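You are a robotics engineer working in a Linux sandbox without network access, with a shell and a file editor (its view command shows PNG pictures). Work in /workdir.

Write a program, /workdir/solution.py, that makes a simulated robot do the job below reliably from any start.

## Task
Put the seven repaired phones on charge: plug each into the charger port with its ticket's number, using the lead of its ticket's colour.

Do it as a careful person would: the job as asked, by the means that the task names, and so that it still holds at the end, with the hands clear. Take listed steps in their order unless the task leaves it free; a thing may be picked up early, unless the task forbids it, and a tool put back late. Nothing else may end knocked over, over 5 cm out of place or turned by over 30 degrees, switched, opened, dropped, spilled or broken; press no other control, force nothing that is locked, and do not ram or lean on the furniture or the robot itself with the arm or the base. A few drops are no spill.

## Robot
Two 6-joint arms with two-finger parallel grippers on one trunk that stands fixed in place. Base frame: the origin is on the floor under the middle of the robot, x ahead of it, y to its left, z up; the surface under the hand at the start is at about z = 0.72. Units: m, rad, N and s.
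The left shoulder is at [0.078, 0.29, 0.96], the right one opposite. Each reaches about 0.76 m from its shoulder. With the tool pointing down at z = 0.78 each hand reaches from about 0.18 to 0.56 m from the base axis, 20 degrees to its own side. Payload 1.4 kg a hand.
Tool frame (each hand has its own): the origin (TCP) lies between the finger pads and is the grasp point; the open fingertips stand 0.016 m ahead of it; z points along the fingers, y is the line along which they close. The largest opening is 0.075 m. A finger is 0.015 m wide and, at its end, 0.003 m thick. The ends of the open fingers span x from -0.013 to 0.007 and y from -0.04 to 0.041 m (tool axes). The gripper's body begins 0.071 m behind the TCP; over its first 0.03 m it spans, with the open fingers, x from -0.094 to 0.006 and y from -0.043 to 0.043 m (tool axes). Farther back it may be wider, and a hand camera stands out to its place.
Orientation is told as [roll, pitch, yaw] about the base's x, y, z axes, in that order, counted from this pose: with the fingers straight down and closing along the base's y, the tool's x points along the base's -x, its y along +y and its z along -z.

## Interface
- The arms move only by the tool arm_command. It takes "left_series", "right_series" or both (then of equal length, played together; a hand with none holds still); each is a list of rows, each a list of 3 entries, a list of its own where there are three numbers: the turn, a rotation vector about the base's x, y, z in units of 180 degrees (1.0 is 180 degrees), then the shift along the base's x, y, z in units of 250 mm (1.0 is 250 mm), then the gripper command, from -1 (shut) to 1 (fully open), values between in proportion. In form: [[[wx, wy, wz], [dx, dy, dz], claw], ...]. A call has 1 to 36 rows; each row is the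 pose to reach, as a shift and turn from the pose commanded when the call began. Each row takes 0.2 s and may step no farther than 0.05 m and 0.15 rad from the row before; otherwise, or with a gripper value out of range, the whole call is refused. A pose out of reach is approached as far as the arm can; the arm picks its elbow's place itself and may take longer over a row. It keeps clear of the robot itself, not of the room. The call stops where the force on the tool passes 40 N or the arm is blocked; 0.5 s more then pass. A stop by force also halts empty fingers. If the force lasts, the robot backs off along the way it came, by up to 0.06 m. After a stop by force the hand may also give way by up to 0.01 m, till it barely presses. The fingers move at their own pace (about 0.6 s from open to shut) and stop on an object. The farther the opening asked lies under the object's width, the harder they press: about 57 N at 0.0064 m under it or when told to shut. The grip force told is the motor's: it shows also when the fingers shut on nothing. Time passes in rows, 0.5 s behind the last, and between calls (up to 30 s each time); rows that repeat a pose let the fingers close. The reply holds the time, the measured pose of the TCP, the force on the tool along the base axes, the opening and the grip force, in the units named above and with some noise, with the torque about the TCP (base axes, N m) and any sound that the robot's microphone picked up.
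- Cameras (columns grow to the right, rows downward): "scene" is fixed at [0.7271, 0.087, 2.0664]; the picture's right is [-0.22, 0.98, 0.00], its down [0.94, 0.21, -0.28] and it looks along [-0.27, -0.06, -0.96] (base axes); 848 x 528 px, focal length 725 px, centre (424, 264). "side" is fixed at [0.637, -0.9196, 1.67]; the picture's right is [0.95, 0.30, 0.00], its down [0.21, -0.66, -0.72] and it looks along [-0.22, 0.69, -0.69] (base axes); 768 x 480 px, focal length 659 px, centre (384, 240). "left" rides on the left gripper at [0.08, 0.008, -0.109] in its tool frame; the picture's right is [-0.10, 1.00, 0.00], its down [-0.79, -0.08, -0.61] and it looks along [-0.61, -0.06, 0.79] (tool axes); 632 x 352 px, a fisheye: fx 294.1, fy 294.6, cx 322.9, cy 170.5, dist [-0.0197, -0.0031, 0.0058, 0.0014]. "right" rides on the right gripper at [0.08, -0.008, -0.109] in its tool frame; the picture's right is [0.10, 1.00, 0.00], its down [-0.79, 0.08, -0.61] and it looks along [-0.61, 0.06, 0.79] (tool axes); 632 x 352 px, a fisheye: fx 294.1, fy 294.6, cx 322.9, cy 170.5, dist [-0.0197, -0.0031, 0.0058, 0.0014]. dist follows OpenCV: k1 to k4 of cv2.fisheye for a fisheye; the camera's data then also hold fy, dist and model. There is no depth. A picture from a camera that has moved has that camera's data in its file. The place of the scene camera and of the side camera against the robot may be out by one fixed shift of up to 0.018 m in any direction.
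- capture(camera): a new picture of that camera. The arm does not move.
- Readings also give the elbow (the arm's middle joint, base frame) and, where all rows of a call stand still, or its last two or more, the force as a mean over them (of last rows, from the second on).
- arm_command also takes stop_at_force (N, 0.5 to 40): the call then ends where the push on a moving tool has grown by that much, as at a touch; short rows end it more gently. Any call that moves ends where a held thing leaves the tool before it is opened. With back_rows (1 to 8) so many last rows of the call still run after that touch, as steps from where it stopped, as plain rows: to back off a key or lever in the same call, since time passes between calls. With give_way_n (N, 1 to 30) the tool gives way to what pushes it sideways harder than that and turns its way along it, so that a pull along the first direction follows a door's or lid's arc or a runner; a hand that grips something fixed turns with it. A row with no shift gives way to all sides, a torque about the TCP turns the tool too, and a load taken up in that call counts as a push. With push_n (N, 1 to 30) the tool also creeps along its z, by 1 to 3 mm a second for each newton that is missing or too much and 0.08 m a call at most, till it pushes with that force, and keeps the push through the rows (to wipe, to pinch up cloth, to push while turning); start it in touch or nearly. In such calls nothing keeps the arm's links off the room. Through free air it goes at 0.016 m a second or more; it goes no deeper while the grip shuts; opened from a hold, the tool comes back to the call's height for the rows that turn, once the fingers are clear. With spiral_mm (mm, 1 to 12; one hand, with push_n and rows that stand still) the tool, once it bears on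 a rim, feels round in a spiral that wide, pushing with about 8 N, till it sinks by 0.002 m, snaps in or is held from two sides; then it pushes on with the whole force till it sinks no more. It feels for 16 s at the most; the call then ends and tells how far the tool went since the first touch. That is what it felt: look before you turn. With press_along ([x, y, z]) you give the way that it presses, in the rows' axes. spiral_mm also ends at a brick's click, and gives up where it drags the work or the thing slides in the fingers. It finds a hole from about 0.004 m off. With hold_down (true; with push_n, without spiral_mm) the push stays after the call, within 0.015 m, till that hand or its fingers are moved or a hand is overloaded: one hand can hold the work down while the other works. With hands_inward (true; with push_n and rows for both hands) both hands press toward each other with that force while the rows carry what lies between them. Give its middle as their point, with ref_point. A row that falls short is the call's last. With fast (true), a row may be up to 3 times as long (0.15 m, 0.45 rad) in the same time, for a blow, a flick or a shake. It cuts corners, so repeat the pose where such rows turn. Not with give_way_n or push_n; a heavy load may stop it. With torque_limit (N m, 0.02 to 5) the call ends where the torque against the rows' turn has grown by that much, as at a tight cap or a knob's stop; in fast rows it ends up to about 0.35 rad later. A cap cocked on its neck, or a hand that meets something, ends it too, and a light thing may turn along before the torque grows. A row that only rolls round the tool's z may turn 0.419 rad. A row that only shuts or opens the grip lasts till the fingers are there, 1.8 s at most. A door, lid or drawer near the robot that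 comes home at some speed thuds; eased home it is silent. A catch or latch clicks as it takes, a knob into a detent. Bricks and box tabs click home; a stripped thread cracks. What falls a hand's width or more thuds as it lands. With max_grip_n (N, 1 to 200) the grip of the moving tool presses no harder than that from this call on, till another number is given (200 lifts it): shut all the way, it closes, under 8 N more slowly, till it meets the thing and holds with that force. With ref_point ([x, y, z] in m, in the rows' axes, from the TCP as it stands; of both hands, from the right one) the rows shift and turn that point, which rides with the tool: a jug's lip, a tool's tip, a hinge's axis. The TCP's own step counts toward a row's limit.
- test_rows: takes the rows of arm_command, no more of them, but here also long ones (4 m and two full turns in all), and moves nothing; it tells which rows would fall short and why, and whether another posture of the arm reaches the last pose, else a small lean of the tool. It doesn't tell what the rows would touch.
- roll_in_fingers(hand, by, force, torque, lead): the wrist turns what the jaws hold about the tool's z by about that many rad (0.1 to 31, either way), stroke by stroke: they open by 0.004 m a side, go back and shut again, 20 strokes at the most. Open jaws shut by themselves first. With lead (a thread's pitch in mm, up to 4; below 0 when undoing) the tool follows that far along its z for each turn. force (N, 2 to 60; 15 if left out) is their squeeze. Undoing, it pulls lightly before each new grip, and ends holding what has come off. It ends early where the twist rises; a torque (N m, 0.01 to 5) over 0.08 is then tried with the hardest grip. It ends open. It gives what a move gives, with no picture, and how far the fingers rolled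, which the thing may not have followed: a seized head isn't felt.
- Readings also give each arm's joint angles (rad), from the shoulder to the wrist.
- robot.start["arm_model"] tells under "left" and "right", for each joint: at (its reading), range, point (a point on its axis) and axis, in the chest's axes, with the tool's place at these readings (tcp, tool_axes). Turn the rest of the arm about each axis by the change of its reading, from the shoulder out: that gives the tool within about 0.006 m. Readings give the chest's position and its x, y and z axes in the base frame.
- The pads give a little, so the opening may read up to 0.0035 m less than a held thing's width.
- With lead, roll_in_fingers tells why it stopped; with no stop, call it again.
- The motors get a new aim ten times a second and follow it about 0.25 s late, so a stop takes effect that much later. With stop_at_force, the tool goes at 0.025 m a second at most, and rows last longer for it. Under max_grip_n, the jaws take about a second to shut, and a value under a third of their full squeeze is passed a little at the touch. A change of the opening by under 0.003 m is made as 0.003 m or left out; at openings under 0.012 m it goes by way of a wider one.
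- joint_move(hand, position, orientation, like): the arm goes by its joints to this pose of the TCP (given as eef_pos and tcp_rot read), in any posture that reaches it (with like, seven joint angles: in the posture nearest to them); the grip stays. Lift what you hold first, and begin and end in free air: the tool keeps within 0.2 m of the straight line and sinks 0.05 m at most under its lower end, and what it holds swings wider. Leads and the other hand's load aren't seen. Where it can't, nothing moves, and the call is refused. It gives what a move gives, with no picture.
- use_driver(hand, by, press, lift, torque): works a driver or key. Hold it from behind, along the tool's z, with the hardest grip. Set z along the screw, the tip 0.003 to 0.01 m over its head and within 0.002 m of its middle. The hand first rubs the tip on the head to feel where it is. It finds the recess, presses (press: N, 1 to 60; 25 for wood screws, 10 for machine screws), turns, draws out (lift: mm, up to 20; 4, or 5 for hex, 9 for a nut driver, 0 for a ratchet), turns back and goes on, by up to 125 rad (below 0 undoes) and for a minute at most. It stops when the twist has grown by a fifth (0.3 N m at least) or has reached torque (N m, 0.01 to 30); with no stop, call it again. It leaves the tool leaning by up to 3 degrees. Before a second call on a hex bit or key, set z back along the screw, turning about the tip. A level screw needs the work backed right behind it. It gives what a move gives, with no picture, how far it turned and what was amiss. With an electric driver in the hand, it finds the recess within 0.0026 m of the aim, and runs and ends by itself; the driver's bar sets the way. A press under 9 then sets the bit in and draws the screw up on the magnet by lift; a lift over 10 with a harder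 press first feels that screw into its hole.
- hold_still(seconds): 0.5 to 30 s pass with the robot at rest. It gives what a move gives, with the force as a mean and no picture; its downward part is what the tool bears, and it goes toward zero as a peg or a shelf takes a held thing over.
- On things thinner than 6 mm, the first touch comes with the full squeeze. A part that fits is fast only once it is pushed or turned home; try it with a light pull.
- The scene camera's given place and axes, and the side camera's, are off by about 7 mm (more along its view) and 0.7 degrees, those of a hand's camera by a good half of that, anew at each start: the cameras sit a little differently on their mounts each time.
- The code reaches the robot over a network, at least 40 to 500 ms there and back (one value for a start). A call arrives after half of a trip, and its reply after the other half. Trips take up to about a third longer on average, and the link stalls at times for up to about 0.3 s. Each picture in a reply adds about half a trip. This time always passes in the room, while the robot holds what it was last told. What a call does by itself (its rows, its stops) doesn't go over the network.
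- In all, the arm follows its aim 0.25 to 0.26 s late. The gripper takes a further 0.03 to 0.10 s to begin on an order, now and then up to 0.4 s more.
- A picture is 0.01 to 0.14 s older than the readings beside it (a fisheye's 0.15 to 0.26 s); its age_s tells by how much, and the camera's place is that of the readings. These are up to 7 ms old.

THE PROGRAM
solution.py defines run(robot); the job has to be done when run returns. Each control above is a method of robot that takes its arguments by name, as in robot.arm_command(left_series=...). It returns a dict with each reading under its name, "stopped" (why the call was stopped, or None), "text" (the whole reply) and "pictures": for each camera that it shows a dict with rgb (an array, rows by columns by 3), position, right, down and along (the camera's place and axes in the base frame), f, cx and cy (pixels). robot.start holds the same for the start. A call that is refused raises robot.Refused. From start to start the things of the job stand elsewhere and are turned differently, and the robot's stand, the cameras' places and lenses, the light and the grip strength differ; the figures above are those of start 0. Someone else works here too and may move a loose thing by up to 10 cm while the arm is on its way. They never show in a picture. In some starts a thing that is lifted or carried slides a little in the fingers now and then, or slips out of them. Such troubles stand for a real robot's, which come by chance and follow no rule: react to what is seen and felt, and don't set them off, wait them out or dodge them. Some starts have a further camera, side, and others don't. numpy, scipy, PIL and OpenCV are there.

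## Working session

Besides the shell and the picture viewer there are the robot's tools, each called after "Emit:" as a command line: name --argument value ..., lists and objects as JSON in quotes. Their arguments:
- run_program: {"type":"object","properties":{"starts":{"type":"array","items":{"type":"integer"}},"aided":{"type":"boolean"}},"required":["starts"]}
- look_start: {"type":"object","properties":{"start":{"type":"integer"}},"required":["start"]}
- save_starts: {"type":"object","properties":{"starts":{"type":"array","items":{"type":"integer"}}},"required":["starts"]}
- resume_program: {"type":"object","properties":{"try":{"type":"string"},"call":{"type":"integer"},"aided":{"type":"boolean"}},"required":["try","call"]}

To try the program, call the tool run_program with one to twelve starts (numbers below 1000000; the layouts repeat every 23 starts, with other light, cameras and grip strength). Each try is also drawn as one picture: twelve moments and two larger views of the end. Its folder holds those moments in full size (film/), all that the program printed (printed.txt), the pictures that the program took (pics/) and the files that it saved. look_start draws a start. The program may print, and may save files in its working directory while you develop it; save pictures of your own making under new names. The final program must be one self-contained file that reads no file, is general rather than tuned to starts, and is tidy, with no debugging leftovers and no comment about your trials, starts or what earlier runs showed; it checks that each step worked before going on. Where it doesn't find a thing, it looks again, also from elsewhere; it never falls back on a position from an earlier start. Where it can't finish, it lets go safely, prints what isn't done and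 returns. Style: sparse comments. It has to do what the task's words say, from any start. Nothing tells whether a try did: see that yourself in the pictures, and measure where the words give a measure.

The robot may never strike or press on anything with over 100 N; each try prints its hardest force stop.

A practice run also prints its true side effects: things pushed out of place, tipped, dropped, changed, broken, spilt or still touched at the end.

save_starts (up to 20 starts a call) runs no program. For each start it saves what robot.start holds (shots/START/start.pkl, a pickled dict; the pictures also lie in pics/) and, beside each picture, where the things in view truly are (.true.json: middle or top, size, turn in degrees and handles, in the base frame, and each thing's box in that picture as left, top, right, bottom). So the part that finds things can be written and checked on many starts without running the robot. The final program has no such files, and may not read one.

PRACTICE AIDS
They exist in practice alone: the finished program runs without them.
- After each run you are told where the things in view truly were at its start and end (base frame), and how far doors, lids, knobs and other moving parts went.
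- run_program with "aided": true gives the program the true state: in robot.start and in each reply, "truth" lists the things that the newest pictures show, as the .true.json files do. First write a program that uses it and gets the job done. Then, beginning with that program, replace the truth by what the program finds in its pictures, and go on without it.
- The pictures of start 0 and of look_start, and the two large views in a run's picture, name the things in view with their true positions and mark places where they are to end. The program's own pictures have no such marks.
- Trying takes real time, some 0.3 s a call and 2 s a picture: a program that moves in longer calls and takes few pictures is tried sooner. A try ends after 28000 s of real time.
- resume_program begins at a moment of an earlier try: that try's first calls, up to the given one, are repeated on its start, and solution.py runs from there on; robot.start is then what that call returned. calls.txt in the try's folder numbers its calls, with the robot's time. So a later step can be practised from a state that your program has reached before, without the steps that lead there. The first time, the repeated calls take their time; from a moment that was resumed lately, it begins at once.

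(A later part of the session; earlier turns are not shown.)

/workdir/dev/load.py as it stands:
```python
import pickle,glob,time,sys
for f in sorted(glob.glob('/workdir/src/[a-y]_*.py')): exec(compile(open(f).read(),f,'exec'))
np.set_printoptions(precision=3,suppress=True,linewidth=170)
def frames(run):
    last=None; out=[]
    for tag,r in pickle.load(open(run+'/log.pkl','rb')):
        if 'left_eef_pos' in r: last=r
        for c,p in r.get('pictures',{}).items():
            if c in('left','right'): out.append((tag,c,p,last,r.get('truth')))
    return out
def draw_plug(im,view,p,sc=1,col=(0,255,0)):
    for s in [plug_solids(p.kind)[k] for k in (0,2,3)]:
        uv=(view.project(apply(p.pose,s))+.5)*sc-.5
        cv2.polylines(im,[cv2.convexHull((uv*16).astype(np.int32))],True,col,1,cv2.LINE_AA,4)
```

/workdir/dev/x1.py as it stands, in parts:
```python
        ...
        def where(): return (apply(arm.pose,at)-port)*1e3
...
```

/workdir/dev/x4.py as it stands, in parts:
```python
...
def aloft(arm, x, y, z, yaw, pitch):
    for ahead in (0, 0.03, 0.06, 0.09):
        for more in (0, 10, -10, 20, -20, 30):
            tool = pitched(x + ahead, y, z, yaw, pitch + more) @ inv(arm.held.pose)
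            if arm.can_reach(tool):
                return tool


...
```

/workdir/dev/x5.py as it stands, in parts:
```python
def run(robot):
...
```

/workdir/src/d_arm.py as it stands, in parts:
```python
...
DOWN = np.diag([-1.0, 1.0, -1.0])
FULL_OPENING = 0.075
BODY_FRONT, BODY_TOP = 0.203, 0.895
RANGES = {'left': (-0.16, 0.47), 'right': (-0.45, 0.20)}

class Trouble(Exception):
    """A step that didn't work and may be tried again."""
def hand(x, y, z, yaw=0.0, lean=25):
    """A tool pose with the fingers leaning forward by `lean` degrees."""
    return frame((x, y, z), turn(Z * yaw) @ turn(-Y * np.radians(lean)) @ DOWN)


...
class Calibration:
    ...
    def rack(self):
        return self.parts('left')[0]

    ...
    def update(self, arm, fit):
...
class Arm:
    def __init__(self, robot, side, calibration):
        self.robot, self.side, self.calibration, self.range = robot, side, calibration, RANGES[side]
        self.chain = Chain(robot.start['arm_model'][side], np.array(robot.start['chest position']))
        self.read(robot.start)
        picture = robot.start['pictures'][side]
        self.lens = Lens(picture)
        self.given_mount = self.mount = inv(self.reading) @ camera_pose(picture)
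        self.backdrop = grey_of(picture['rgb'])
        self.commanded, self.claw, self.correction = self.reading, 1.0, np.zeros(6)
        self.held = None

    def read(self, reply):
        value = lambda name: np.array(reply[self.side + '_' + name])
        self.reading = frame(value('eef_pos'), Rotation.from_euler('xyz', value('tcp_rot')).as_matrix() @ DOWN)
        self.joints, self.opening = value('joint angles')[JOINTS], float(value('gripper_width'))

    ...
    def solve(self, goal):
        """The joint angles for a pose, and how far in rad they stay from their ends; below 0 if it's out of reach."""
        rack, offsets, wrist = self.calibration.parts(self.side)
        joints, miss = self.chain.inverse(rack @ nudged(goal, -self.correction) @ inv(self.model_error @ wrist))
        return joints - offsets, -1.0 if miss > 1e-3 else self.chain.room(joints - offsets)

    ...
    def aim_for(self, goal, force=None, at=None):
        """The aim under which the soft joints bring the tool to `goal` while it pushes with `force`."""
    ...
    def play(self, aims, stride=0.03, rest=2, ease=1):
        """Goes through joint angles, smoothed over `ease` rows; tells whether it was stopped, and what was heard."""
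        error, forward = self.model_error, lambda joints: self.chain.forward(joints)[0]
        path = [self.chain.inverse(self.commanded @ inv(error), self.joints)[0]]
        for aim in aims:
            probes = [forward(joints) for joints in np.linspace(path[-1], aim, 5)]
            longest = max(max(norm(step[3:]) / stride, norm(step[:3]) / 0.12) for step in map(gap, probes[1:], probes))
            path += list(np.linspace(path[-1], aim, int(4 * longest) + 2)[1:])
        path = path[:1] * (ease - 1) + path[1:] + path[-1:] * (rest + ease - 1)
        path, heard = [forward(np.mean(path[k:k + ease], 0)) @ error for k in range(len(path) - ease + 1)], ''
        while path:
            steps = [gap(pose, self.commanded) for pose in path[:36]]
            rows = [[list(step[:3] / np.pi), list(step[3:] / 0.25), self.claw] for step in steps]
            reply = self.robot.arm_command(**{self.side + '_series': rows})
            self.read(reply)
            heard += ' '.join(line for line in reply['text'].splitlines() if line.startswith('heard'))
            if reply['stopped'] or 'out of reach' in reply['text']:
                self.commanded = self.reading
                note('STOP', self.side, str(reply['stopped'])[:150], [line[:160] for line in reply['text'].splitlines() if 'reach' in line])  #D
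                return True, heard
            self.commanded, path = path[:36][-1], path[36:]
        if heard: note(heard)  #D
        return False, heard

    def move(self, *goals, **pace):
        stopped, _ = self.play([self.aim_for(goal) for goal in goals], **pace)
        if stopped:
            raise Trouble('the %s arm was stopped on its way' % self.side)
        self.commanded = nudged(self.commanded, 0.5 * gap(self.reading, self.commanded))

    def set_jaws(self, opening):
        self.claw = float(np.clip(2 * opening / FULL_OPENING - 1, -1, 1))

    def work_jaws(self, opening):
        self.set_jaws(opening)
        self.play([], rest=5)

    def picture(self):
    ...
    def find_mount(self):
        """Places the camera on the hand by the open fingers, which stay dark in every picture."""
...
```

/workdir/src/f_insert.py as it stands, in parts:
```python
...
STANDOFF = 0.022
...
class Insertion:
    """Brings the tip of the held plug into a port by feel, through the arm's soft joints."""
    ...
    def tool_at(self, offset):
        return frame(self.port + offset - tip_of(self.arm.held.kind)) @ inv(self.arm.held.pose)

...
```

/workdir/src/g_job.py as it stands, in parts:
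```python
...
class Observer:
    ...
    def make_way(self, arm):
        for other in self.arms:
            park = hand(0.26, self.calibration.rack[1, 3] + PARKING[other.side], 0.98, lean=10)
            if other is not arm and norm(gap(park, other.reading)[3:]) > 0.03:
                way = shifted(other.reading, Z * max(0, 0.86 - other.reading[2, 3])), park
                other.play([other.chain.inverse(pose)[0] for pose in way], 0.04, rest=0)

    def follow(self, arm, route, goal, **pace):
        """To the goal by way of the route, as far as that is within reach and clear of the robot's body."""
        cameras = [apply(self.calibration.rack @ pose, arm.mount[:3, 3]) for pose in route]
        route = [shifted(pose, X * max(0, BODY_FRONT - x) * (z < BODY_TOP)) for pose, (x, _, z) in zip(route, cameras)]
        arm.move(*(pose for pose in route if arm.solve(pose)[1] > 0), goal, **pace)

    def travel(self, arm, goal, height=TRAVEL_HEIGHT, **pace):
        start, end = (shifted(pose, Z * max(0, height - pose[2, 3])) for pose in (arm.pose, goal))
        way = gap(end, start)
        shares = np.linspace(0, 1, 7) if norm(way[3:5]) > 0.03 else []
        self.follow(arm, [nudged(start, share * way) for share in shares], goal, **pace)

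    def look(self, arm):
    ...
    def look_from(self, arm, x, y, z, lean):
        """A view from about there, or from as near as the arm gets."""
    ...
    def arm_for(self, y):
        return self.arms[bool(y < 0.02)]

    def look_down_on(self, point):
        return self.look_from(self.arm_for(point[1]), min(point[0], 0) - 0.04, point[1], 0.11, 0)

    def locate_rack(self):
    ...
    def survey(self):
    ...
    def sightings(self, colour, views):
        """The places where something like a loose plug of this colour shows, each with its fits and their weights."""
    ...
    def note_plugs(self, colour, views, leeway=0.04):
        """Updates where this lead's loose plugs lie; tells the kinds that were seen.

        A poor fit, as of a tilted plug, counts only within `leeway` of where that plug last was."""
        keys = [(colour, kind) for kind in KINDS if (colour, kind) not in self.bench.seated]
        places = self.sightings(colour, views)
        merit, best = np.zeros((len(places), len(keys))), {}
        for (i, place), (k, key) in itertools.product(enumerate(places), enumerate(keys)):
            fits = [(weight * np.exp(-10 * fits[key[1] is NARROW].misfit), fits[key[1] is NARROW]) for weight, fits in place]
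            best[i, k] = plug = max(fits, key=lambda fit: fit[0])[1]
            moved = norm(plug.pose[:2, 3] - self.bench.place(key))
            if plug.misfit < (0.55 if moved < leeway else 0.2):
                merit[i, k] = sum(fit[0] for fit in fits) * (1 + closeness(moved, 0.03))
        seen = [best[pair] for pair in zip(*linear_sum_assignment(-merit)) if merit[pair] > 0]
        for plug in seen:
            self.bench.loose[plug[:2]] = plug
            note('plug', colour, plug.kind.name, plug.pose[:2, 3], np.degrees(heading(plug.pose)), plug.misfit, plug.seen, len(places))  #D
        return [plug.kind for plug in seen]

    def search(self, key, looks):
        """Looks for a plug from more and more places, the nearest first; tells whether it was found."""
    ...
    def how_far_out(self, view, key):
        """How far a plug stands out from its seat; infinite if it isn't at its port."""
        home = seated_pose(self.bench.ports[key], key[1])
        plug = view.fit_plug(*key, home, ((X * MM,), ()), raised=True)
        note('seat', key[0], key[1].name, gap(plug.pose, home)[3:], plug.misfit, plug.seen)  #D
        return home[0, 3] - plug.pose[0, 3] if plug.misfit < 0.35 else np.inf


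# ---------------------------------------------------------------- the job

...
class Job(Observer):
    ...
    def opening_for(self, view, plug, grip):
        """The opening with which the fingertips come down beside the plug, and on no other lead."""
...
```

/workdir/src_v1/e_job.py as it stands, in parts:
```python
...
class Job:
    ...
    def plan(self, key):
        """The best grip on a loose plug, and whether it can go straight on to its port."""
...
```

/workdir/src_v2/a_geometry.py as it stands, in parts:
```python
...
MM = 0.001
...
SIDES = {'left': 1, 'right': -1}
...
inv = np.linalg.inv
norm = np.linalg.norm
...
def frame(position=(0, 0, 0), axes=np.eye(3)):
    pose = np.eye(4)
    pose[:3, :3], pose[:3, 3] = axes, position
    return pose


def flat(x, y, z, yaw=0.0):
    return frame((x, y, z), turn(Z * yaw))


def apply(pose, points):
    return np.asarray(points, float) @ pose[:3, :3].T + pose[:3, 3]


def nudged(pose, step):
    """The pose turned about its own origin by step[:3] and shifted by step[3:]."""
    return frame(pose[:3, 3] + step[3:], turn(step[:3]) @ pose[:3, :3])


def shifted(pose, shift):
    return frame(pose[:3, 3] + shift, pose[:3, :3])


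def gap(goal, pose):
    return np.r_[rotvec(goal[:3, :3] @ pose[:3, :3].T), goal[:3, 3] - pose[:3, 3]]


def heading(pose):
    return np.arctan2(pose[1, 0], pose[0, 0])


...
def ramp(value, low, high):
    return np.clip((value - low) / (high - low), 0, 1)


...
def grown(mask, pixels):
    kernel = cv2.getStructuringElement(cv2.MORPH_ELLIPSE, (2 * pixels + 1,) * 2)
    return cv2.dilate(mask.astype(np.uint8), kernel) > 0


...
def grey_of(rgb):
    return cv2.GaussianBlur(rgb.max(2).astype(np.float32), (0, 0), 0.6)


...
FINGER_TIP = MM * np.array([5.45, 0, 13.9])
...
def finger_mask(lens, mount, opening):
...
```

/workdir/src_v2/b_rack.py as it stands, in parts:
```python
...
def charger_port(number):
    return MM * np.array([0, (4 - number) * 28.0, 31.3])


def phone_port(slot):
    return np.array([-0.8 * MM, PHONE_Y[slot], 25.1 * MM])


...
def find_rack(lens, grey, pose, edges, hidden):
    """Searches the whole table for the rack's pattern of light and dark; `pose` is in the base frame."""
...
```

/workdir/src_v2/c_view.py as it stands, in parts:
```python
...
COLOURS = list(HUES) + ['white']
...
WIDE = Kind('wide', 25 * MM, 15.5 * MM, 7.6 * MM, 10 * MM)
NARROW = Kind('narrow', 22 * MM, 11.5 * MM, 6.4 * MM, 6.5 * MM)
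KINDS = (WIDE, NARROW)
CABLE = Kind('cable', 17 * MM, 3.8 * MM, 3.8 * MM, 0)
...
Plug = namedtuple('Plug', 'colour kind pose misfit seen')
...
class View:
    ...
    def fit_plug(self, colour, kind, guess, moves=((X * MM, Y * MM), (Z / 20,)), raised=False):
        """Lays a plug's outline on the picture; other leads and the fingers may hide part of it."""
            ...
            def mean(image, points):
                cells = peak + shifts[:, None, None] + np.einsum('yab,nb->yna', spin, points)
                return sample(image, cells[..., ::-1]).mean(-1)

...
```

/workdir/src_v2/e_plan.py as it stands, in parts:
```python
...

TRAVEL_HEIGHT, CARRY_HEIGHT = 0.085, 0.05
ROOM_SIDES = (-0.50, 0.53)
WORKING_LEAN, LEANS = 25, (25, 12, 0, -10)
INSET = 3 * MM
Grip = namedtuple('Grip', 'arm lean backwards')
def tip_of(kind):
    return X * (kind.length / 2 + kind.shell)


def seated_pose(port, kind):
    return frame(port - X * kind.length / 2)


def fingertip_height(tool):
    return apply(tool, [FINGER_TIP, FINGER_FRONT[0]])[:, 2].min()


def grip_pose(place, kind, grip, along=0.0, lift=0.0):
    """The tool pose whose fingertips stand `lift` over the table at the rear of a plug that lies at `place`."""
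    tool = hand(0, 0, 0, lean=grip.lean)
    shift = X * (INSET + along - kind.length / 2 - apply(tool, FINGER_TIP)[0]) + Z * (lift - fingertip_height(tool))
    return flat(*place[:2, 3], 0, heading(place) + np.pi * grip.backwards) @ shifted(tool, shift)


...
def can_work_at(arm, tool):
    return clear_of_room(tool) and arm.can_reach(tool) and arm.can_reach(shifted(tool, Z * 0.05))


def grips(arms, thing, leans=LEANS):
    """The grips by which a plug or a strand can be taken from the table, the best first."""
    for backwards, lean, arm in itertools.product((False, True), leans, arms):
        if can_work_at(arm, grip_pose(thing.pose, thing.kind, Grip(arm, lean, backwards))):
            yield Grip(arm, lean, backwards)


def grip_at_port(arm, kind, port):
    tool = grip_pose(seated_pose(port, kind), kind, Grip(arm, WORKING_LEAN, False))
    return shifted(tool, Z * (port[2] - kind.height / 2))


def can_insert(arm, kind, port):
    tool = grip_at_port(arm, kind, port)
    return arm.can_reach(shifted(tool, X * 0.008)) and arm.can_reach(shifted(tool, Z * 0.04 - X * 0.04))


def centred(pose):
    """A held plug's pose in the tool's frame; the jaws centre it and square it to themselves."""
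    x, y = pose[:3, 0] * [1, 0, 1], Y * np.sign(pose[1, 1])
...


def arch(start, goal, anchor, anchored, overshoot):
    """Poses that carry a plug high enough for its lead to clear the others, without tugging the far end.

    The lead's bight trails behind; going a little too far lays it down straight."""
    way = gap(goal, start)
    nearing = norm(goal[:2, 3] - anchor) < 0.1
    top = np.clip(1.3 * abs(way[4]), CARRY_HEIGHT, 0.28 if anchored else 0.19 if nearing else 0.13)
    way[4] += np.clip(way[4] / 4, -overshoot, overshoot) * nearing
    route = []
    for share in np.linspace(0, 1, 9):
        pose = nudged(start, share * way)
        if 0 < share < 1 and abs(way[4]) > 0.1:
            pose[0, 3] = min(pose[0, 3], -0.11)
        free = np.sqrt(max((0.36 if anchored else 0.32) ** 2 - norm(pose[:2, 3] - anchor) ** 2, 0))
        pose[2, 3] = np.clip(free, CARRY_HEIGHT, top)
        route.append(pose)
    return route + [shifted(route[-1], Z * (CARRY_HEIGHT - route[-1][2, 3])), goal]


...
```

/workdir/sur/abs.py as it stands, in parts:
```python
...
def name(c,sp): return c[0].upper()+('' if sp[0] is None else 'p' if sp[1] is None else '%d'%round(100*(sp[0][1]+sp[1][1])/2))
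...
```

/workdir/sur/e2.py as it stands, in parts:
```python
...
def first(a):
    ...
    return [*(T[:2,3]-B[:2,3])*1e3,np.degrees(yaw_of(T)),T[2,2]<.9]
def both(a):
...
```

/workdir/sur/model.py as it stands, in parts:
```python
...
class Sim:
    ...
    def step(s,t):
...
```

```bash
cd /workdir; python3 - <<'E'
p='src/e_plan.py'; s=open(p).read()
s=s[:s.index('def arch(')]
s=s.replace('''TRAVEL_HEIGHT, CARRY_HEIGHT = 0.085, 0.05
''','''TRAVEL_HEIGHT, CARRY_HEIGHT, HANGING_HEIGHT = 0.085, 0.05, 0.545
HIGH_FRONT, HIGH_ACROSS, HIGH_SIDES = 0.35, 0.15, (-0.43, 0.43)
LEAD_SPAN = 0.40
RESTING_X, SPACING = -0.085, 0.044
DESCENT = ((-0.095, 0.012, 0.545), (-0.095, 0.012, 0.47), (-0.14, 0.012, 0.35), (-0.15, 0.008, 0.23), (-0.12, 0, 0.12))
''')
s=s.replace('''def grips(arms, thing, leans=LEANS):
    """The grips by which a plug or a strand can be taken from the table, the best first."""
    for backwards, lean, arm in itertools.product((False, True), leans, arms):
''','''def grips(arms, thing, leans=LEANS, directions=(False, True)):
    """The grips by which a plug or a strand can be taken from the table, the best first."""
    for backwards, lean, arm in itertools.product(directions, leans, arms):
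''')
s+='''def aloft(arm, tool, z):
    """A tool pose taken up to height z: the higher it is, the more the hand levels out and turns along its arm."""
    side, (x, y) = SIDES[arm.side], tool[:2, 3]
    base_x, base_y, _ = apply(arm.calibration.rack, tool[:3, 3])
    yaw = np.arctan2(-tool[0, 1], tool[1, 1])
    lean = np.degrees(np.arctan2(tool[:2, 2] @ [np.cos(yaw), np.sin(yaw)], -tool[2, 2]))
    x += max(0, HIGH_FRONT - base_x) * ramp(z, 0.05, 0.2)
    y += (np.clip(y, *HIGH_SIDES) - y + side * max(0, -HIGH_ACROSS - side * base_y)) * ramp(z, 0.05, 0.3)
    share, across = ramp(z, 0.05, 0.5), ramp(-side * base_y, -0.03, HIGH_ACROSS)
    return hand(x, y, z, yaw - share * (yaw + 0.7 * side * across), lean + share * (87 + 8 * across - lean))


def ascent(arm):
    """The way straight up, till the whole lead hangs free of the others."""
    start = arm.pose
    return [aloft(arm, shifted(start, X * share * (DESCENT[0][0] - start[0, 3])), z)
            for share, z in np.linspace((0, start[2, 3]), (1, HANGING_HEIGHT), 8)[1:]]


def descent(arm, spot):
    """The way down to a spot by which the hanging end lands beside it, with the bight behind them both."""
    side = -1 if arm.held.kind is NARROW else 1
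    places = [(apply(spot, (x - spot[0, 3], side * aside, 0)), z) for x, aside, z in DESCENT]
    return [aloft(arm, frame(place, spot[:3, :3]) @ inv(arm.held.pose), z) for place, z in places]


def arch(arm, goal, anchor):
    """Poses that carry a plug high enough for its lead to clear the others, without tugging the far end."""
    start = arm.pose @ arm.held.pose
    way, route = gap(goal, start), []
    for share in np.linspace(0, 1, 7):
        pose = nudged(start, share * way)
        if 0 < share < 1 and abs(way[4]) > 0.1:
            pose[0, 3] = min(pose[0, 3], -0.1)
        free = np.sqrt(max((LEAD_SPAN - 0.04) ** 2 - norm(pose[:2, 3] - anchor) ** 2, 0))
        route.append(aloft(arm, pose @ inv(arm.held.pose), max(CARRY_HEIGHT + 0.015, min(free, abs(way[4]), 0.2))))
    return route + [shifted(goal, Z * max(0, CARRY_HEIGHT - goal[2, 3])) @ inv(arm.held.pose)]


# ---------------------------------------------------------------- what to move next

LANES = np.arange(-0.40, 0.43, 0.01)
BEAM, STEP_COST, MOST_DETOURS = 120, 0.25, 2

Lie = namedtuple('Lie', 'low high bight loose')


def twin(key):
    return key[0], NARROW if key[1] is WIDE else WIDE


def closeness(distance, scale):
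    return np.exp(-(distance / scale) ** 2)


def crowding(lies, lanes):
    """How much these leads are in the way of laying another one down in each lane."""
    low, high, bight, _ = np.array(lies).T[:, :, None]
    room = np.maximum(np.maximum(low - lanes, lanes - high) - SPACING / 2, 0)
    return (3 * closeness(room, 0.017) + 0.4 * closeness(bight - lanes, 0.06)).sum(0)


def can_hang(arm, lane, slack=0.0):
    """Whether the arm can hold a lead up over this lane."""
    across = -SIDES[arm.side] * (lane + arm.calibration.rack[1, 3])
    return (across < HIGH_ACROSS - 0.03 + slack) & (SIDES[arm.side] * (lane - arm.range[arm.side == 'right']) > 0)


class Bench:
    """Where the plugs are and where they belong. A plug's key is its colour and kind."""

    def __init__(self, arms):
        self.arms = arms
        self.ports, self.loose, self.seated = {}, {}, set()
        self.detours = Counter()

    def place(self, key):
        return self.loose[key].pose[:2, 3] if key in self.loose else self.ports[key][:2]

    def loose_keys(self, colour):
        return [(colour, kind) for kind in (NARROW, WIDE) if (colour, kind) not in self.seated]

    def guess(self, key, place):
        self.seated.discard(key)
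        self.loose[key] = Plug(*key, flat(min(place[0], -0.05), place[1], key[1].height / 2), 9.0, 0.0)

    def seat(self, key):
        self.seated.add(key)
        del self.loose[key]

    def home(self, colour):
        """The lane in which a lead lies when its narrow plug is in its phone."""
        return self.ports[colour, NARROW][1] + SPACING / 2

    def lie(self, colour):
        ys, keys = [self.place((colour, kind))[1] for kind in KINDS], self.loose_keys(colour)
        slant = sum(self.loose[key].pose[1, 0] for key in keys) / 2
        return Lie(min(ys), max(ys), np.mean(ys) - 0.19 * slant, len(keys) == 2)

    def free_lanes(self, others, arms):
        """The lanes that these arms serve and that are freer than those next to them, the freest first."""
        cost = np.where(np.any([can_hang(arm, LANES) for arm in arms], 0), crowding(others, LANES), np.inf)
        best = (cost <= np.r_[np.inf, cost[:-1]]) & (cost < np.r_[cost[1:], np.inf])
        return sorted(zip(cost[best], LANES[best]))

    def lanes_for(self, colour, lie, others, may_detour):
        """Where a loose lead may go next, with the cost: to its phone, or aside for now."""
        here, home = (lie.low + lie.high) / 2, self.home(colour)
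        arms = [arm for arm in self.arms if can_hang(arm, here, 0.04)]
        lanes = [(cost, lane) for cost, lane in self.free_lanes(others, arms) if abs(lane - here) > 0.04][:4] * may_detour
        if any(can_hang(arm, home) for arm in arms):
            return lanes + [(crowding(others, home)[0], home)]
        shared = LANES[can_hang(self.arms[0], LANES) & can_hang(self.arms[1], LANES)]
        return lanes + [min(zip(crowding(others, shared), shared))]

    def next_shift(self, reluctance):
        """The lead to move next and its lane.

        A lead that is plugged in at both ends would cover loose plugs, so each is first brought to its phone.
        This is the first step of the cheapest way to do so that a beam search finds."""
        left = lambda lies: [k for k, lie in enumerate(lies) if lie.loose and COLOURS[k] in reluctance]
        beam = [(0, (), tuple(map(self.lie, COLOURS)))]
        while left(beam[0][2]):
            plans = {lies: (cost, steps, lies) for cost, steps, lies in beam if not left(lies)}
            for cost, steps, lies in beam:
                for k in left(lies):
                    colour = COLOURS[k]
                    may_detour = self.detours[colour] + sum(step[0] == colour for step in steps) < MOST_DETOURS
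                    for price, lane in self.lanes_for(colour, lies[k], lies[:k] + lies[k + 1:], may_detour):
                        lie = Lie(lane - SPACING / 2, lane + SPACING / 2, lane, lane != self.home(colour))
                        after = lies[:k] + (lie,) + lies[k + 1:]
                        price += cost + STEP_COST + reluctance[colour] * (not steps)
                        if after not in plans or price < plans[after][0]:
                            plans[after] = price, steps + ((colour, lane),), after
            beam = sorted(plans.values(), key=lambda plan: plan[0] + STEP_COST * len(left(plan[2])))[:BEAM]
        self.whole = beam[0]  #D
        return beam[0][1][0]

    def resting_spots(self, arm, wish):
        """Poses near the wish in which the arm might lay the held plug down, the best first, with their cost."""
        key = arm.held[:2]
        other, others = self.place(twin(key)), np.array([self.place(k) for k in self.ports if k != key])
        spots = []
        for x, y in itertools.product(RESTING_X + np.arange(-7, 4) * 0.01, wish + np.arange(-15, 16) * 0.01):
            if arm.range[0] < y < arm.range[1]:
                crowd = closeness(norm((others - [x, y]) * [0.6, 1], axis=1), 0.022).sum()
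                stretch = max(0, norm([x, y] - other) - LEAD_SPAN)
                spots.append((abs(y - wish) + 0.7 * abs(x - RESTING_X) + 0.5 * crowd + 10 * stretch, x, y))
        for yaw in (0, 0.6, -0.6, 1.2, -1.2, 1.7, -1.7, 2.3, -2.3):
            poses = [(cost, flat(x, y, key[1].height / 2, yaw)) for cost, x, y in sorted(spots)]
            if any(can_work_at(arm, pose @ inv(arm.held.pose)) for _, pose in poses[:60:4]):
                return poses
        raise Trouble('there is no place to lay it')


def clearest(spots, arm, clutter=None):
    """The best of the spots that the arm can reach, given how cluttered each looks."""
    patch = np.arange(-26, 24, 2), np.arange(-20, 21, 2)
    if clutter:
        spots = sorted(spots, key=lambda spot: spot[0] + clutter(spot[1], *patch, arm.held.colour))
    for _, pose in spots:
        if can_work_at(arm, pose @ inv(arm.held.pose)):
            return pose
    raise Trouble('there is no place to lay it')
'''
open(p,'w').write(s)

p='src/d_arm.py'; s=open(p).read()
s=s.replace("FULL_OPENING = 0.075\n","FULL_OPENING = 0.075\nGENTLE, FIRM = 15, 200\n")
s=s.replace("self.commanded, self.claw, self.correction = self.reading, 1.0, np.zeros(6)\n        self.held = None","self.commanded, self.correction = self.reading, np.zeros(6)\n        self.claw, self.squeeze, self.held = 1.0, FIRM, None")
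s=s.replace("self.robot.arm_command(**{self.side + '_series': rows})","self.robot.arm_command(**{self.side + '_series': rows}, max_grip_n=self.squeeze)")
s=s.replace('''    def work_jaws(self, opening):
        self.set_jaws(opening)
''','''    def work_jaws(self, opening):
        self.set_jaws(opening)
        self.squeeze = FIRM if opening else GENTLE
''')
open(p,'w').write(s)

p='src/g_job.py'; s=open(p).read()
s=s.replace("keys = [(colour, kind) for kind in KINDS if (colour, kind) not in self.bench.seated]\n        places = self.sightings(colour, views)","keys = self.bench.loose_keys(colour)\n        places = self.sightings(colour, views) if keys else []")
s=s[:s.index('# ---------------------------------------------------------------- the job')]
s+='''# ---------------------------------------------------------------- handling one plug

class Blocked(Trouble):
    """The plug can't be taken by its body where it lies."""


class Handler(Observer):
    """Picks plugs up, carries them, lays them down and plugs them in."""

    def take(self, key, arms, careful=True):
        """Lifts a plug off the table; tells the arm, and whether the plug sits fit for its port."""
        for _ in range(4):
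            grip = next(grips(arms, self.bench.loose[key], directions=(False,) if careful else (False, True)), None)
            if grip is None:
                self.search(key, 2)
                if not any(grips(arms, self.bench.loose[key], directions=(False,) if careful else (False, True))):
                    raise Blocked('it lies out of reach')
            elif plug := self.pick(key, grip, careful):
                return grip.arm, self.take_up(plug, grip)
        raise Blocked('it could not be made out')

    def pick(self, key, grip, careful):
        """Shuts the fingers on the rear of a plug; does nothing if it no longer lies as planned."""
        (colour, kind), arm = key, grip.arm
        note('== pick', colour, kind.name, arm.side, grip.lean, grip.backwards, careful)  #D
        planned = self.bench.loose[key].pose
        self.make_way(arm)
        arm.set_jaws(kind.width + 14 * MM)
        hovers = [grip_pose(planned, kind, grip, along, 0.05) for along in (-0.03, -0.015, 0)]
        self.travel(arm, next(filter(arm.can_reach, hovers), hovers[-1]))
        if kind not in self.note_plugs(colour, [self.look(arm)]):
            if not self.search(key, 4):
                raise Blocked('it was not found')
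            return None
        plug = self.bench.loose[key]
        change = gap(plug.pose, planned)
        if norm(change[3:]) > 0.035 or abs(change[2]) > 0.5 or not can_work_at(arm, grip_pose(plug.pose, kind, grip)):
            return None
        self.travel(arm, grip_pose(plug.pose, kind, grip, lift=0.018), 0.05)
        view = self.look(arm)
        plug, reverse = (view.fit_plug(colour, kind, plug.pose @ flat(0, 0, 0, yaw)) for yaw in (0, np.pi))
        note('close', plug.misfit, reverse.misfit, plug.seen)  #D
        if plug.misfit > min(0.55, reverse.misfit + 0.02):
            self.bench.loose[key] = min(plug, reverse, key=lambda fit: fit.misfit)
            return None
        clutter, opening = opening_for(view, plug, grip)
        if careful and clutter > 0.1:
            raise Blocked('a lead lies in the way')
        self.close_on(grip, plug, opening)
        if not 4.6 * MM < arm.opening < WIDE.width + 0.8 * MM:
            raise Trouble('the fingers did not close on it alone')
        return plug

    def close_on(self, grip, thing, opening):
        arm = grip.arm
        if abs(opening - arm.opening) > 3 * MM:
            arm.work_jaws(opening)
        arm.play([arm.aim_for(grip_pose(thing.pose, thing.kind, grip, lift=-3 * MM))], stride=0.006)
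        note('down', gap(arm.pose, grip_pose(thing.pose, thing.kind, grip)) * 1e3)  #D
        arm.work_jaws(0)
        note('width', arm.opening)  #D

    def take_up(self, plug, grip):
        """Measures how the plug sits in the fingers and lifts it; tells whether it sits fit for its port."""
        arm, kind = grip.arm, plug.kind
        lying = centred(inv(arm.pose) @ plug.pose)
        view = self.look(arm)
        height, guess = fingertip_height(arm.pose), arm.pose @ lying
        guess = flat(*guess[:2, 3], kind.height / 2 + (height if height < 1.8 * MM else 0), heading(guess))
        plug = view.fit_plug(plug.colour, kind, guess, ((guess[:3, 0] * MM,), ()), raised=True)
        inset = apply(inv(plug.pose) @ arm.pose, FINGER_TIP)[0] + kind.length / 2
        arm.held = plug._replace(pose=centred(inv(arm.pose) @ (plug.pose if plug.misfit < 0.35 else guess)))
        covered = view.clutter(plug.pose, np.arange(0, 30), np.arange(-8, 9), plug.colour) > 0.06
        note('held', height * 1e3, inset * 1e3, gap(plug.pose, guess)[3:], plug.misfit, plug.seen, covered)  #D
        fit = (grip[1:] == (WORKING_LEAN, False) and plug.misfit < 0.35 and abs(arm.opening - kind.width) < 1.3 * MM
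               and -3 * MM < inset < (6.2 if kind is WIDE else 9) * MM)
        arm.squeeze = FIRM if fit else GENTLE
        self.lift(arm, -0.025 * covered * guess[:3, 0])
        return fit

    def lift(self, arm, draw):
        """Draws what is held out from under other leads, then raises it."""
        route = [pose for pose in (shifted(arm.pose, Z * 3 * MM + draw * share) for share in (0, 0.5, 1))
                 if can_work_at(arm, pose)] or [arm.pose]
        arm.move(*route, shifted(route[-1], Z * (CARRY_HEIGHT - route[-1][2, 3])), stride=0.012, rest=0)

    def take_by_cable(self, key, skip):
        """Takes a lead by its cable, near a plug that can't be gripped; tells the arm."""
        colour, kind = key
        point = self.bench.place(key)
        anchors = [self.bench.ports[twin(key)]] if twin(key) in self.bench.seated else []
        strands = [strand for strand in self.look_down_on(point).strands(colour, point)
                   if all(norm(strand.pose[:3, 3] - anchor) > 0.09 for anchor in anchors)]
        arms = sorted(self.arms, key=lambda arm: arm is not self.arm_for(point[1]))
        choices = ((strand, grip) for strand in strands[3 * skip:] or strands for grip in grips(arms, strand, (12, 0, -10, 25)))
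        strand, grip = next(choices, (None, None))
        if strand is None:
            self.search(key, 16)
            raise Trouble('no bare stretch of its cable was found')
        arm = grip.arm
        note('== cable', colour, kind.name, arm.side, grip.lean, grip.backwards, strand.pose[:2, 3], strand.distance, len(strands))  #D
        self.make_way(arm)
        arm.set_jaws(14 * MM)
        self.travel(arm, grip_pose(strand.pose, CABLE, grip, lift=0.03))
        changes = [gap(seen.pose, strand.pose) for seen in self.look(arm).strands(colour, strand.pose[:2, 3])]
        change = min(changes, key=lambda change: norm(change[3:]), default=np.ones(6))
        if norm(change[3:]) < 0.02:
            strand = strand._replace(pose=nudged(strand.pose, np.r_[0, 0, np.arctan(np.tan(change[2])), change[3:]]))
        self.close_on(grip, strand, 14 * MM)
        if not 0.5 * MM < arm.opening < 7.5 * MM:
            raise Trouble('the fingers did not close on its cable alone')
        end = strand.pose @ flat(np.clip(strand.distance, 0.02, 0.06), 0, 1.5 * MM)
        arm.held = Plug(colour, kind, inv(arm.pose) @ end, 0.0, 0.0)
        self.lift(arm, -0.045 * end[:3, 0])
        return arm

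    def unplug(self, key, out=0.0):
        """Draws a plug out of its port, from which it stands `out`; tells the arm."""
        (_, kind), port = key, self.bench.ports[key]
        note('== unplug', key[0], kind.name, out)  #D
        arms = sorted(self.arms, key=lambda arm: (not can_insert(arm, kind, port), arm is not self.arm_for(port[1])))
        arm, tool = arms[0], shifted(grip_at_port(arms[0], kind, port), -X * out)
        self.make_way(arm)
        arm.set_jaws(kind.width + 8 * MM)
        self.travel(arm, shifted(tool, Z * 0.025))
        self.look(arm)
        arm.move(tool, stride=0.006)
        arm.work_jaws(0)
        note('width', arm.opening)  #D
        if abs(arm.opening - kind.width) > 1.3 * MM:
            raise Trouble('the fingers did not close on it alone')
        arm.held = Plug(*key, centred(inv(arm.pose) @ shifted(seated_pose(port, kind), -X * out)), 0.0, 0.0)
        arm.squeeze = FIRM
        self.bench.guess(key, port)
        arm.move(Insertion(arm, port).tool_at(-X * (STANDOFF + 0.01)), stride=0.005)
        return arm

    def carry(self, arm, goal):
        self.follow(arm, arch(arm, goal, self.bench.place(twin(arm.held[:2]))), goal @ inv(arm.held.pose), ease=3)

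    def hang_over(self, arm, spot, goal):
        """Lifts the whole lead clear of the others and lets it down at the spot; the held plug ends at the goal."""
        up, down = ascent(arm), descent(arm, spot)
        arm.move(*up, ease=6, rest=0)
        across = [shifted(down[0], Y * (y - down[0][1, 3])) for y in np.linspace(up[-1][1, 3], down[0][1, 3], 5)[1:-1]]
        if abs(up[-1][1, 3] - down[0][1, 3]) > 0.1:
            arm.move(*(aloft(arm, pose, HANGING_HEIGHT) for pose in across), down[0], ease=7, rest=0)
        self.follow(arm, down, goal @ inv(arm.held.pose), stride=0.024, ease=5)

    def set_down(self, arm, spots):
        """Lays the held plug, which hovers over the spots, on the one that is free."""
        held, spot = arm.held, clearest(spots, arm, self.look(arm).clutter)
        note('put', spot[:2, 3], np.degrees(heading(spot)))  #D
        tool = spot @ inv(held.pose)
        self.travel(arm, shifted(tool, Z * 0.012), CARRY_HEIGHT, rest=0)
        arm.play([arm.aim_for(shifted(tool, -Z * MM))], stride=0.006)
        self.bench.loose[held[:2]] = held._replace(pose=spot)
        self.let_go(arm, 14 * MM)

    def put_down(self, arm, y):
        spots = self.bench.resting_spots(arm, y)
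        self.carry(arm, shifted(clearest(spots, arm), Z * 0.04))
        self.set_down(arm, spots)

    def let_go(self, arm, spare):
        arm.held = None
        arm.work_jaws(min(arm.opening + spare, FULL_OPENING))
        here = arm.pose
        if here[2, 3] < 0.1:
            back = -0.025 * X * (here[0, 3] > -0.06)
            self.follow(arm, [shifted(here, Z * 0.02 + back / 5)], shifted(here, Z * max(0.03, 0.075 - here[2, 3]) + back),
                        stride=0.015)

    def check_hold(self, arm):
        """Looks at the held plug and follows a small slide in the fingers."""
        view, held = self.look(arm), arm.held
        guess = arm.pose @ held.pose
        across = np.cross(guess[:3, 3] - view.pose[:3, 3], guess[:3, 1])
        shifts = (across / norm(across) * MM,)
        plug = view.fit_plug(held.colour, held.kind, guess, (shifts, ()), raised=True)
        pitched = view.fit_plug(held.colour, held.kind, guess, (shifts, (guess[:3, 1] / 20,)), raised=True)
        slide, pitch = norm(gap(plug.pose, guess)[3:]), np.degrees(gap(pitched.pose, guess)[1])
        note('hold', arm.opening, gap(plug.pose, guess)[3:], plug.misfit, plug.seen, 'pitch', pitch, pitched.misfit)  #D
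        if plug.misfit > 0.4 or slide > 3 * MM or not -6 < pitch < 13:
            raise Trouble('it slid in the fingers')
        if slide > 0.6 * MM:
            arm.held = plug._replace(pose=centred(inv(arm.pose) @ plug.pose))

    def standoff(self, key):
        return frame(self.bench.ports[key] - X * STANDOFF - tip_of(key[1]))

    def plug_in(self, arm):
        key = arm.held[:2]
        port = self.bench.ports[key]
        for _ in range(2):
            self.check_hold(arm)
            if Insertion(arm, port).run():
                break
            arm.move(Insertion(arm, port).tool_at(-X * STANDOFF), stride=0.01)
        else:
            raise Trouble('it would not go into its port')
        arm.play([arm.joints], rest=0)
        self.bench.seat(key)
        self.let_go(arm, 8 * MM)

    def recover(self):
        """Lays down what is still held and lifts the hands clear."""
        for arm in self.arms:
            held, place = arm.held, (arm.pose @ arm.held.pose)[:2, 3] if arm.held else None
            if held:
                self.bench.guess(held[:2], place)
                with suppress(Trouble):
                    if arm.opening > 0.4 * MM:
                        arm.move(shifted(arm.pose, X * min(0, -0.05 - place[0])), stride=0.01, rest=0)
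                        self.put_down(arm, place[1])
            if arm.held or arm.pose[2, 3] < 0.05:
                with suppress(Trouble):
                    self.let_go(arm, 10 * MM)
                for key in self.bench.loose_keys(held.colour) if held else ():
                    self.search(key, 4)


# ---------------------------------------------------------------- the job

MOST_TURNS, MOST_TURNS_PER_LEAD, INSPECTIONS = 70, 24, 3
SEATED_WITHIN = 4 * MM


class Job(Handler):
    def __init__(self, robot):
        super().__init__(robot)
        self.turns, self.setbacks = Counter(), Counter()

    def shift(self, arm, fit, lane):
        """Moves the held lead to a lane; if that is by its phone and the grip allows, it is plugged in there."""
        bench, key = self.bench, arm.held[:2]
        if not can_hang(arm, lane, 0.01):
            lane = bench.free_lanes([bench.lie(colour) for colour in COLOURS if colour != key[0]], [arm])[0][1]
        side = -1 if key[1] is NARROW else 1
        bench.guess(twin(key), (RESTING_X, lane - side * SPACING / 2))
        bench.detours[key[0]] += lane != bench.home(key[0])
        if fit and key[1] is NARROW and lane == bench.home(key[0]):
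            self.hang_over(arm, self.standoff(key), self.standoff(key))
            self.plug_in(arm)
        else:
            spots = bench.resting_spots(arm, lane + side * SPACING / 2)
            spot = clearest(spots, arm)
            self.hang_over(arm, spot, shifted(spot, Z * 0.04))
            self.set_down(arm, spots)

    def sort(self, colour, lane):
        """Moves a loose lead. After each setback it is taken in another way."""
        bench, setbacks = self.bench, self.setbacks[colour, 2]
        ends, way = bench.loose_keys(colour), setbacks % 6
        arms = sorted(self.arms, key=lambda arm: -SIDES[arm.side] * (lane + self.calibration.rack[1, 3]))
        source = bench.place(ends[0])
        if way % 3 == 2:
            arm, fit = self.take_by_cable(ends[way // 3], setbacks // 6), False
        else:
            arms = [arm for arm in arms if can_hang(arm, lane) or way > 1]
            arm, fit = self.take(ends[way % 3], arms, careful=way < 2)
        self.shift(arm, fit, lane)
        for other in COLOURS:
            self.setbacks[other, 2] = 0
        if any(lie.loose and lie.low - 0.17 < source[1] < lie.high + 0.17 for lie in map(bench.lie, COLOURS)):
            view = self.look_from(self.arm_for(source[1]), -0.19, source[1], 0.17, 15)
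            for other in COLOURS:
                self.note_plugs(other, [view])

    def finish(self, colour):
        """Plugs in the second end of a lead. After each setback another way is tried."""
        key, = self.bench.loose_keys(colour)
        port, way = self.bench.ports[key], self.setbacks[colour, 1] % 7
        beside = self.bench.ports[twin(key)][1] + SPACING * (1 if key[1] is WIDE else -1)
        if way == 2:
            self.shift(self.unplug(twin(key)), True, self.bench.home(colour))
        elif way == 5:
            self.put_down(self.take_by_cable(key, self.setbacks[colour, 1] // 7), beside)
        else:
            arms = sorted(self.arms, key=lambda arm: (not can_insert(arm, key[1], port), arm is not self.arm_for(port[1])))
            arm, fit = self.take(key, arms, careful=way != 4)
            if not can_insert(arm, key[1], port):
                self.put_down(arm, port[1])
            elif fit:
                self.carry(arm, self.standoff(key))
                self.plug_in(arm)
            else:
                self.put_down(arm, beside)
        self.setbacks[colour, 1] += 1

    def take_turn(self, colours):
        """Sorts loose leads first. Then the leads are finished from the charger outward, so none covers a plug."""
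        loose = {colour: 0.1 * self.setbacks[colour, 2] for colour in colours if self.bench.lie(colour).loose}
        inmost = min(colours, key=lambda colour: abs(self.bench.ports[colour, NARROW][1]))
        colour, lane = self.bench.next_shift(loose) if loose else (inmost, None)
        note('#### turn', colour, lane, self.setbacks[colour, 2 if loose else 1], loose and [(c[0], round(float(y), 2)) for c, y in self.bench.whole[1]])  #D
        self.turns[colour] += 1
        try:
            self.sort(colour, lane) if loose else self.finish(colour)
        except Trouble as trouble:
            note('!! TROUBLE', colour, '-', trouble)  #D
            self.setbacks[colour, 2 if loose else 1] += 1
            self.recover()

    def inspect(self):
        """Looks at every plug that was put in; tells whether all of them are still seated."""
        view, all_seated = None, True
        for key in sorted(self.bench.seated, key=lambda key: self.bench.ports[key][1]):
            port = self.bench.ports[key]
            out = self.how_far_out(view, key) if view and abs(view.pose[1, 3] - port[1]) < 0.09 else np.inf
            for x, y, z in ((-0.06, 0.03, 0.11), (-0.04, 0, 0.08), (-0.03, -0.02, 0.12)):
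                if out > SEATED_WITHIN:
                    view = self.look_from(self.arm_for(port[1]), x, port[1] + y, z, WORKING_LEAN)
                    out = min(out, self.how_far_out(view, key))
            if out > SEATED_WITHIN:
                note('== unseated', key[0], key[1].name, out)  #D
                view, all_seated = None, False
                self.bench.guess(key, port[:2] - (0.06, 0))
                if out < key[1].shell + 3 * MM:
                    with suppress(Trouble):
                        self.plug_in(self.unplug(key, out))
                    self.recover()
        return all_seated

    def unfinished(self):
        return [colour for colour in COLOURS if self.bench.loose_keys(colour)
                and self.turns[colour] < MOST_TURNS_PER_LEAD and self.turns.total() < MOST_TURNS]

    def work(self):
        self.locate_rack()
        self.survey()
        for _ in range(INSPECTIONS):
            while colours := self.unfinished():
                self.take_turn(colours)
            if self.inspect():
                break
        self.make_way(None)
'''
open(p,'w').write(s)
p='src/e_plan.py'; s=open(p).read()
s=s.replace('''def grip_at_port(''','''def opening_for(view, plug, grip):
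    """How much of other leads the fingertips would meet beside the plug, and the opening with which that is least."""
    foot = flat(*plug.pose[:2, 3], 0, heading(plug.pose) + np.pi * grip.backwards)
    xs, options = (INSET - plug.kind.length / 2) / MM + np.arange(-2, 12), []
    for spare in (14, 8):
        half = (plug.kind.width / MM + spare) / 2
        under, between = half + np.arange(-1, 5), np.arange(-half, half + 1)
        clutter = view.clutter(foot, xs, np.r_[under, -under]) + view.clutter(foot, xs, between, plug.colour)
        options.append((clutter - 0.003 * spare, 2 * half * MM))
    note('clutter', np.array(options)[:, 0] * 100)  #D
    return min(options)


def grip_at_port(''')
open(p,'w').write(s)
E
cat > dev/pl.py <<'E'
exec(open('/workdir/dev/load.py').read())
def note(*a,**k): pass
class R: start=pickle.load(open('shots/0/start.pkl','rb'))
T=[('green',1),('red',3),('white',2),('purple',5),('yellow',4),('blue',7),('orange',6)]
Y0=dict(purple=-.28,yellow=-.168,white=-.06,orange=.05,green=.155,blue=.275,red=.385)
for rx,d in ((.44,-.16),(.56,-.16),(.5,-.06),(.44,.04),(.56,.04)):
    j=Job(R); j.calibration.state[:2]=rx,d; b=j.bench
    for k,(c,n) in enumerate(T):
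        b.ports[c,WIDE]=charger_port(n); b.ports[c,NARROW]=phone_port(k); b.guess((c,WIDE),(-.1,Y0[c]+.024)); b.guess((c,NARROW),(-.1,Y0[c]-.024))
    t=time.time(); b.next_shift({c:0 for c in COLOURS}); print(rx,d,'%.2f'%b.whole[0],[(c[0],round(float(y),2)) for c,y in b.whole[1]],'%.1fs'%(time.time()-t))
    for arm in j.arms:
        out=[]
        for kind in KINDS:
            arm.held=Plug('red',kind,inv(grip_pose(flat(0,0,kind.height/2),kind,Grip(arm,25,False)))@flat(0,0,kind.height/2),0,0)
            for lane in LANES[can_hang(arm,LANES)][[0,1,3,10,-10,-4,-2,-1]]:
                r=[arm.solve(p)[1] for p in descent(arm,flat(-.085,lane+(.022 if kind is WIDE else -.022),.004))]
                if min(r)<.05: out.append('%s %.2f %s'%(kind.name[0],lane,np.round(r,2)))
        print('  ',arm.side,'insert',[c[0]+k.name[0] for c,k in b.ports if can_insert(arm,k,b.ports[c,k])],out)
E
python3 dev/pl.py
```

```text
0.44 -0.16 2.97 [('o', -0.4), ('b', 0.05), ('r', 0.34), ('g', 0.42), ('w', 0.19), ('w', 0.26), ('p', 0.18), ('y', -0.14), ('o', -0.3), ('b', -0.22)] 0.8s
   left insert ['gw', 'gn', 'rw', 'rn', 'ww', 'wn', 'pn'] []
   right insert ['gw', 'rw', 'ww', 'pw', 'pn', 'yw', 'yn', 'bw', 'bn', 'ow', 'on'] []
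0.56 -0.16 2.97 [('o', -0.4), ('b', 0.05), ('r', 0.34), ('g', 0.42), ('w', 0.19), ('w', 0.26), ('p', 0.18), ('y', -0.14), ('o', -0.3), ('b', -0.22)] 0.8s
   left insert ['gn', 'rn', 'wn', 'pn'] []
   right insert ['gw', 'rw', 'ww', 'pw', 'pn', 'yw', 'yn', 'bw', 'bn', 'ow', 'on'] []
0.5 -0.06 2.72 [('o', -0.4), ('b', 0.05), ('r', 0.34), ('g', 0.42), ('w', 0.26), ('p', 0.18), ('y', -0.14), ('o', -0.3), ('b', -0.22)] 0.7s
   left insert ['gw', 'gn', 'rw', 'rn', 'ww', 'wn', 'pw', 'pn', 'yw'] []
   right insert ['gw', 'rw', 'ww', 'pw', 'yw', 'yn', 'bw', 'bn', 'ow', 'on'] []
0.44 0.04 2.98 [('p', -0.4), ('o', -0.3), ('b', 0.05), ('r', 0.34), ('g', 0.42), ('w', 0.26), ('y', -0.14), ('b', -0.22), ('p', 0.06), ('p', 0.18)] 0.8s
   left insert ['gw', 'gn', 'rw', 'rn', 'ww', 'wn', 'pw', 'pn', 'yw', 'yn', 'bw', 'ow'] []
   right insert ['gw', 'rw', 'ww', 'pw', 'yw', 'yn', 'bw', 'bn', 'ow', 'on'] []
0.56 0.04 2.98 [('p', -0.4), ('o', -0.3), ('b', 0.05), ('r', 0.34), ('g', 0.42), ('w', 0.26), ('y', -0.14), ('b', -0.22), ('p', 0.06), ('p', 0.18)] 0.8s
   left insert ['gw', 'gn', 'rw', 'rn', 'ww', 'wn', 'pw', 'pn', 'yw', 'ow'] []
   right insert ['pw', 'yn', 'bw', 'bn', 'ow', 'on'] []
```

```bash
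cd /workdir; cat > dev/rk.py <<'E'
exec(open('/workdir/dev/load.py').read())
def note(*a,**k): pass
out={}
for n in range(23):
    class R: start=pickle.load(open('shots/%d/start.pkl'%n,'rb'))
    j=Job(R)
    for arm in j.arms:
        grey=grey_of(R.start['pictures'][arm.side]['rgb']); arm.find_mount()
        fit=find_rack(arm.lens,grey,arm.reading@arm.mount,j.edges,grown(finger_mask(arm.lens,arm.mount,arm.opening),3))
        if fit.matched>80 and fit.share>.6: j.calibration.update(arm,fit)
    st=j.calibration.state; out[n]=st[:4].copy(); st[4:]=0
    L=j.arms[0]; res=[]
    for lean in (25,33,40):
        WORKING_LEAN=lean
        res.append(''.join(str(k) for k in range(1,8) if can_insert(L,WIDE,charger_port(k)))+'/'+''.join(str(k) for k in range(1,8) if can_insert(j.arms[1],WIDE,charger_port(k))))
    print(n,np.round(st[:4],3),res)
pickle.dump(out,open('dev/racks.pkl','wb'))
E
python3 dev/rk.py
```

```text
0 [ 0.496 -0.059  0.003  0.012] ['12345/1234567', '123456/1234567', '1234567/1234567']
1 [ 0.447  0.038  0.003 -0.018] ['1234567/1234567', '1234567/1234567', '1234567/1234567']
2 [ 0.534 -0.013 -0.001  0.004] ['12345/234567', '123456/1234567', '1234567/1234567']
3 [ 0.443 -0.069  0.001 -0.02 ] ['123456/1234567', '1234567/1234567', '1234567/1234567']
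4 [ 0.494 -0.108  0.001  0.035] ['123/1234567', '1234/1234567', '12345/1234567']
5 [0.487 0.043 0.002 0.024] ['1234567/234567', '1234567/1234567', '1234567/1234567']
6 [ 0.535 -0.161 -0.    -0.006] ['/1234567', '1/1234567', '12/1234567']
7 [ 0.541 -0.112  0.     0.027] ['1/1234567', '123/1234567', '1234/1234567']
8 [ 0.537 -0.006 -0.001  0.054] ['12345/234567', '123456/1234567', '1234567/1234567']
9 [ 0.443 -0.028  0.004 -0.06 ] ['1234567/1234567', '1234567/1234567', '1234567/1234567']
10 [ 0.498 -0.021  0.001 -0.031] ['123456/1234567', '1234567/1234567', '1234567/1234567']
11 [ 0.53  -0.072 -0.    -0.024] ['123/1234567', '12345/1234567', '123456/1234567']
12 [ 0.445 -0.113  0.002  0.02 ] ['1234/1234567', '12345/1234567', '123456/1234567']
13 [ 0.538 -0.058  0.     0.023] ['123/1234567', '12345/1234567', '123456/1234567']
14 [ 0.555 -0.16   0.003  0.013] ['/1234567', '/1234567', '12/1234567']
15 [ 0.532 -0.067 -0.001 -0.009] ['123/1234567', '12345/1234567', '123456/1234567']
16 [ 0.478 -0.019 -0.002 -0.014] ['1234567/1234567', '1234567/1234567', '1234567/1234567']
17 [ 0.494 -0.066  0.002 -0.001] ['12345/1234567', '123456/1234567', '1234567/1234567']
18 [ 0.457 -0.161  0.004  0.011] ['12/1234567', '123/1234567', '1234/1234567']
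19 [ 0.483 -0.018 -0.001 -0.021] ['1234567/1234567', '1234567/1234567', '1234567/1234567']
20 [ 0.54   0.031  0.002 -0.01 ] ['123456/4567', '1234567/234567', '1234567/1234567']
21 [ 0.543 -0.055  0.001  0.024] ['123/1234567', '1234/1234567', '123456/1234567']
22 [ 0.43  -0.069 -0.001 -0.031] ['123456/1234567', '1234567/1234567', '1234567/1234567']
```

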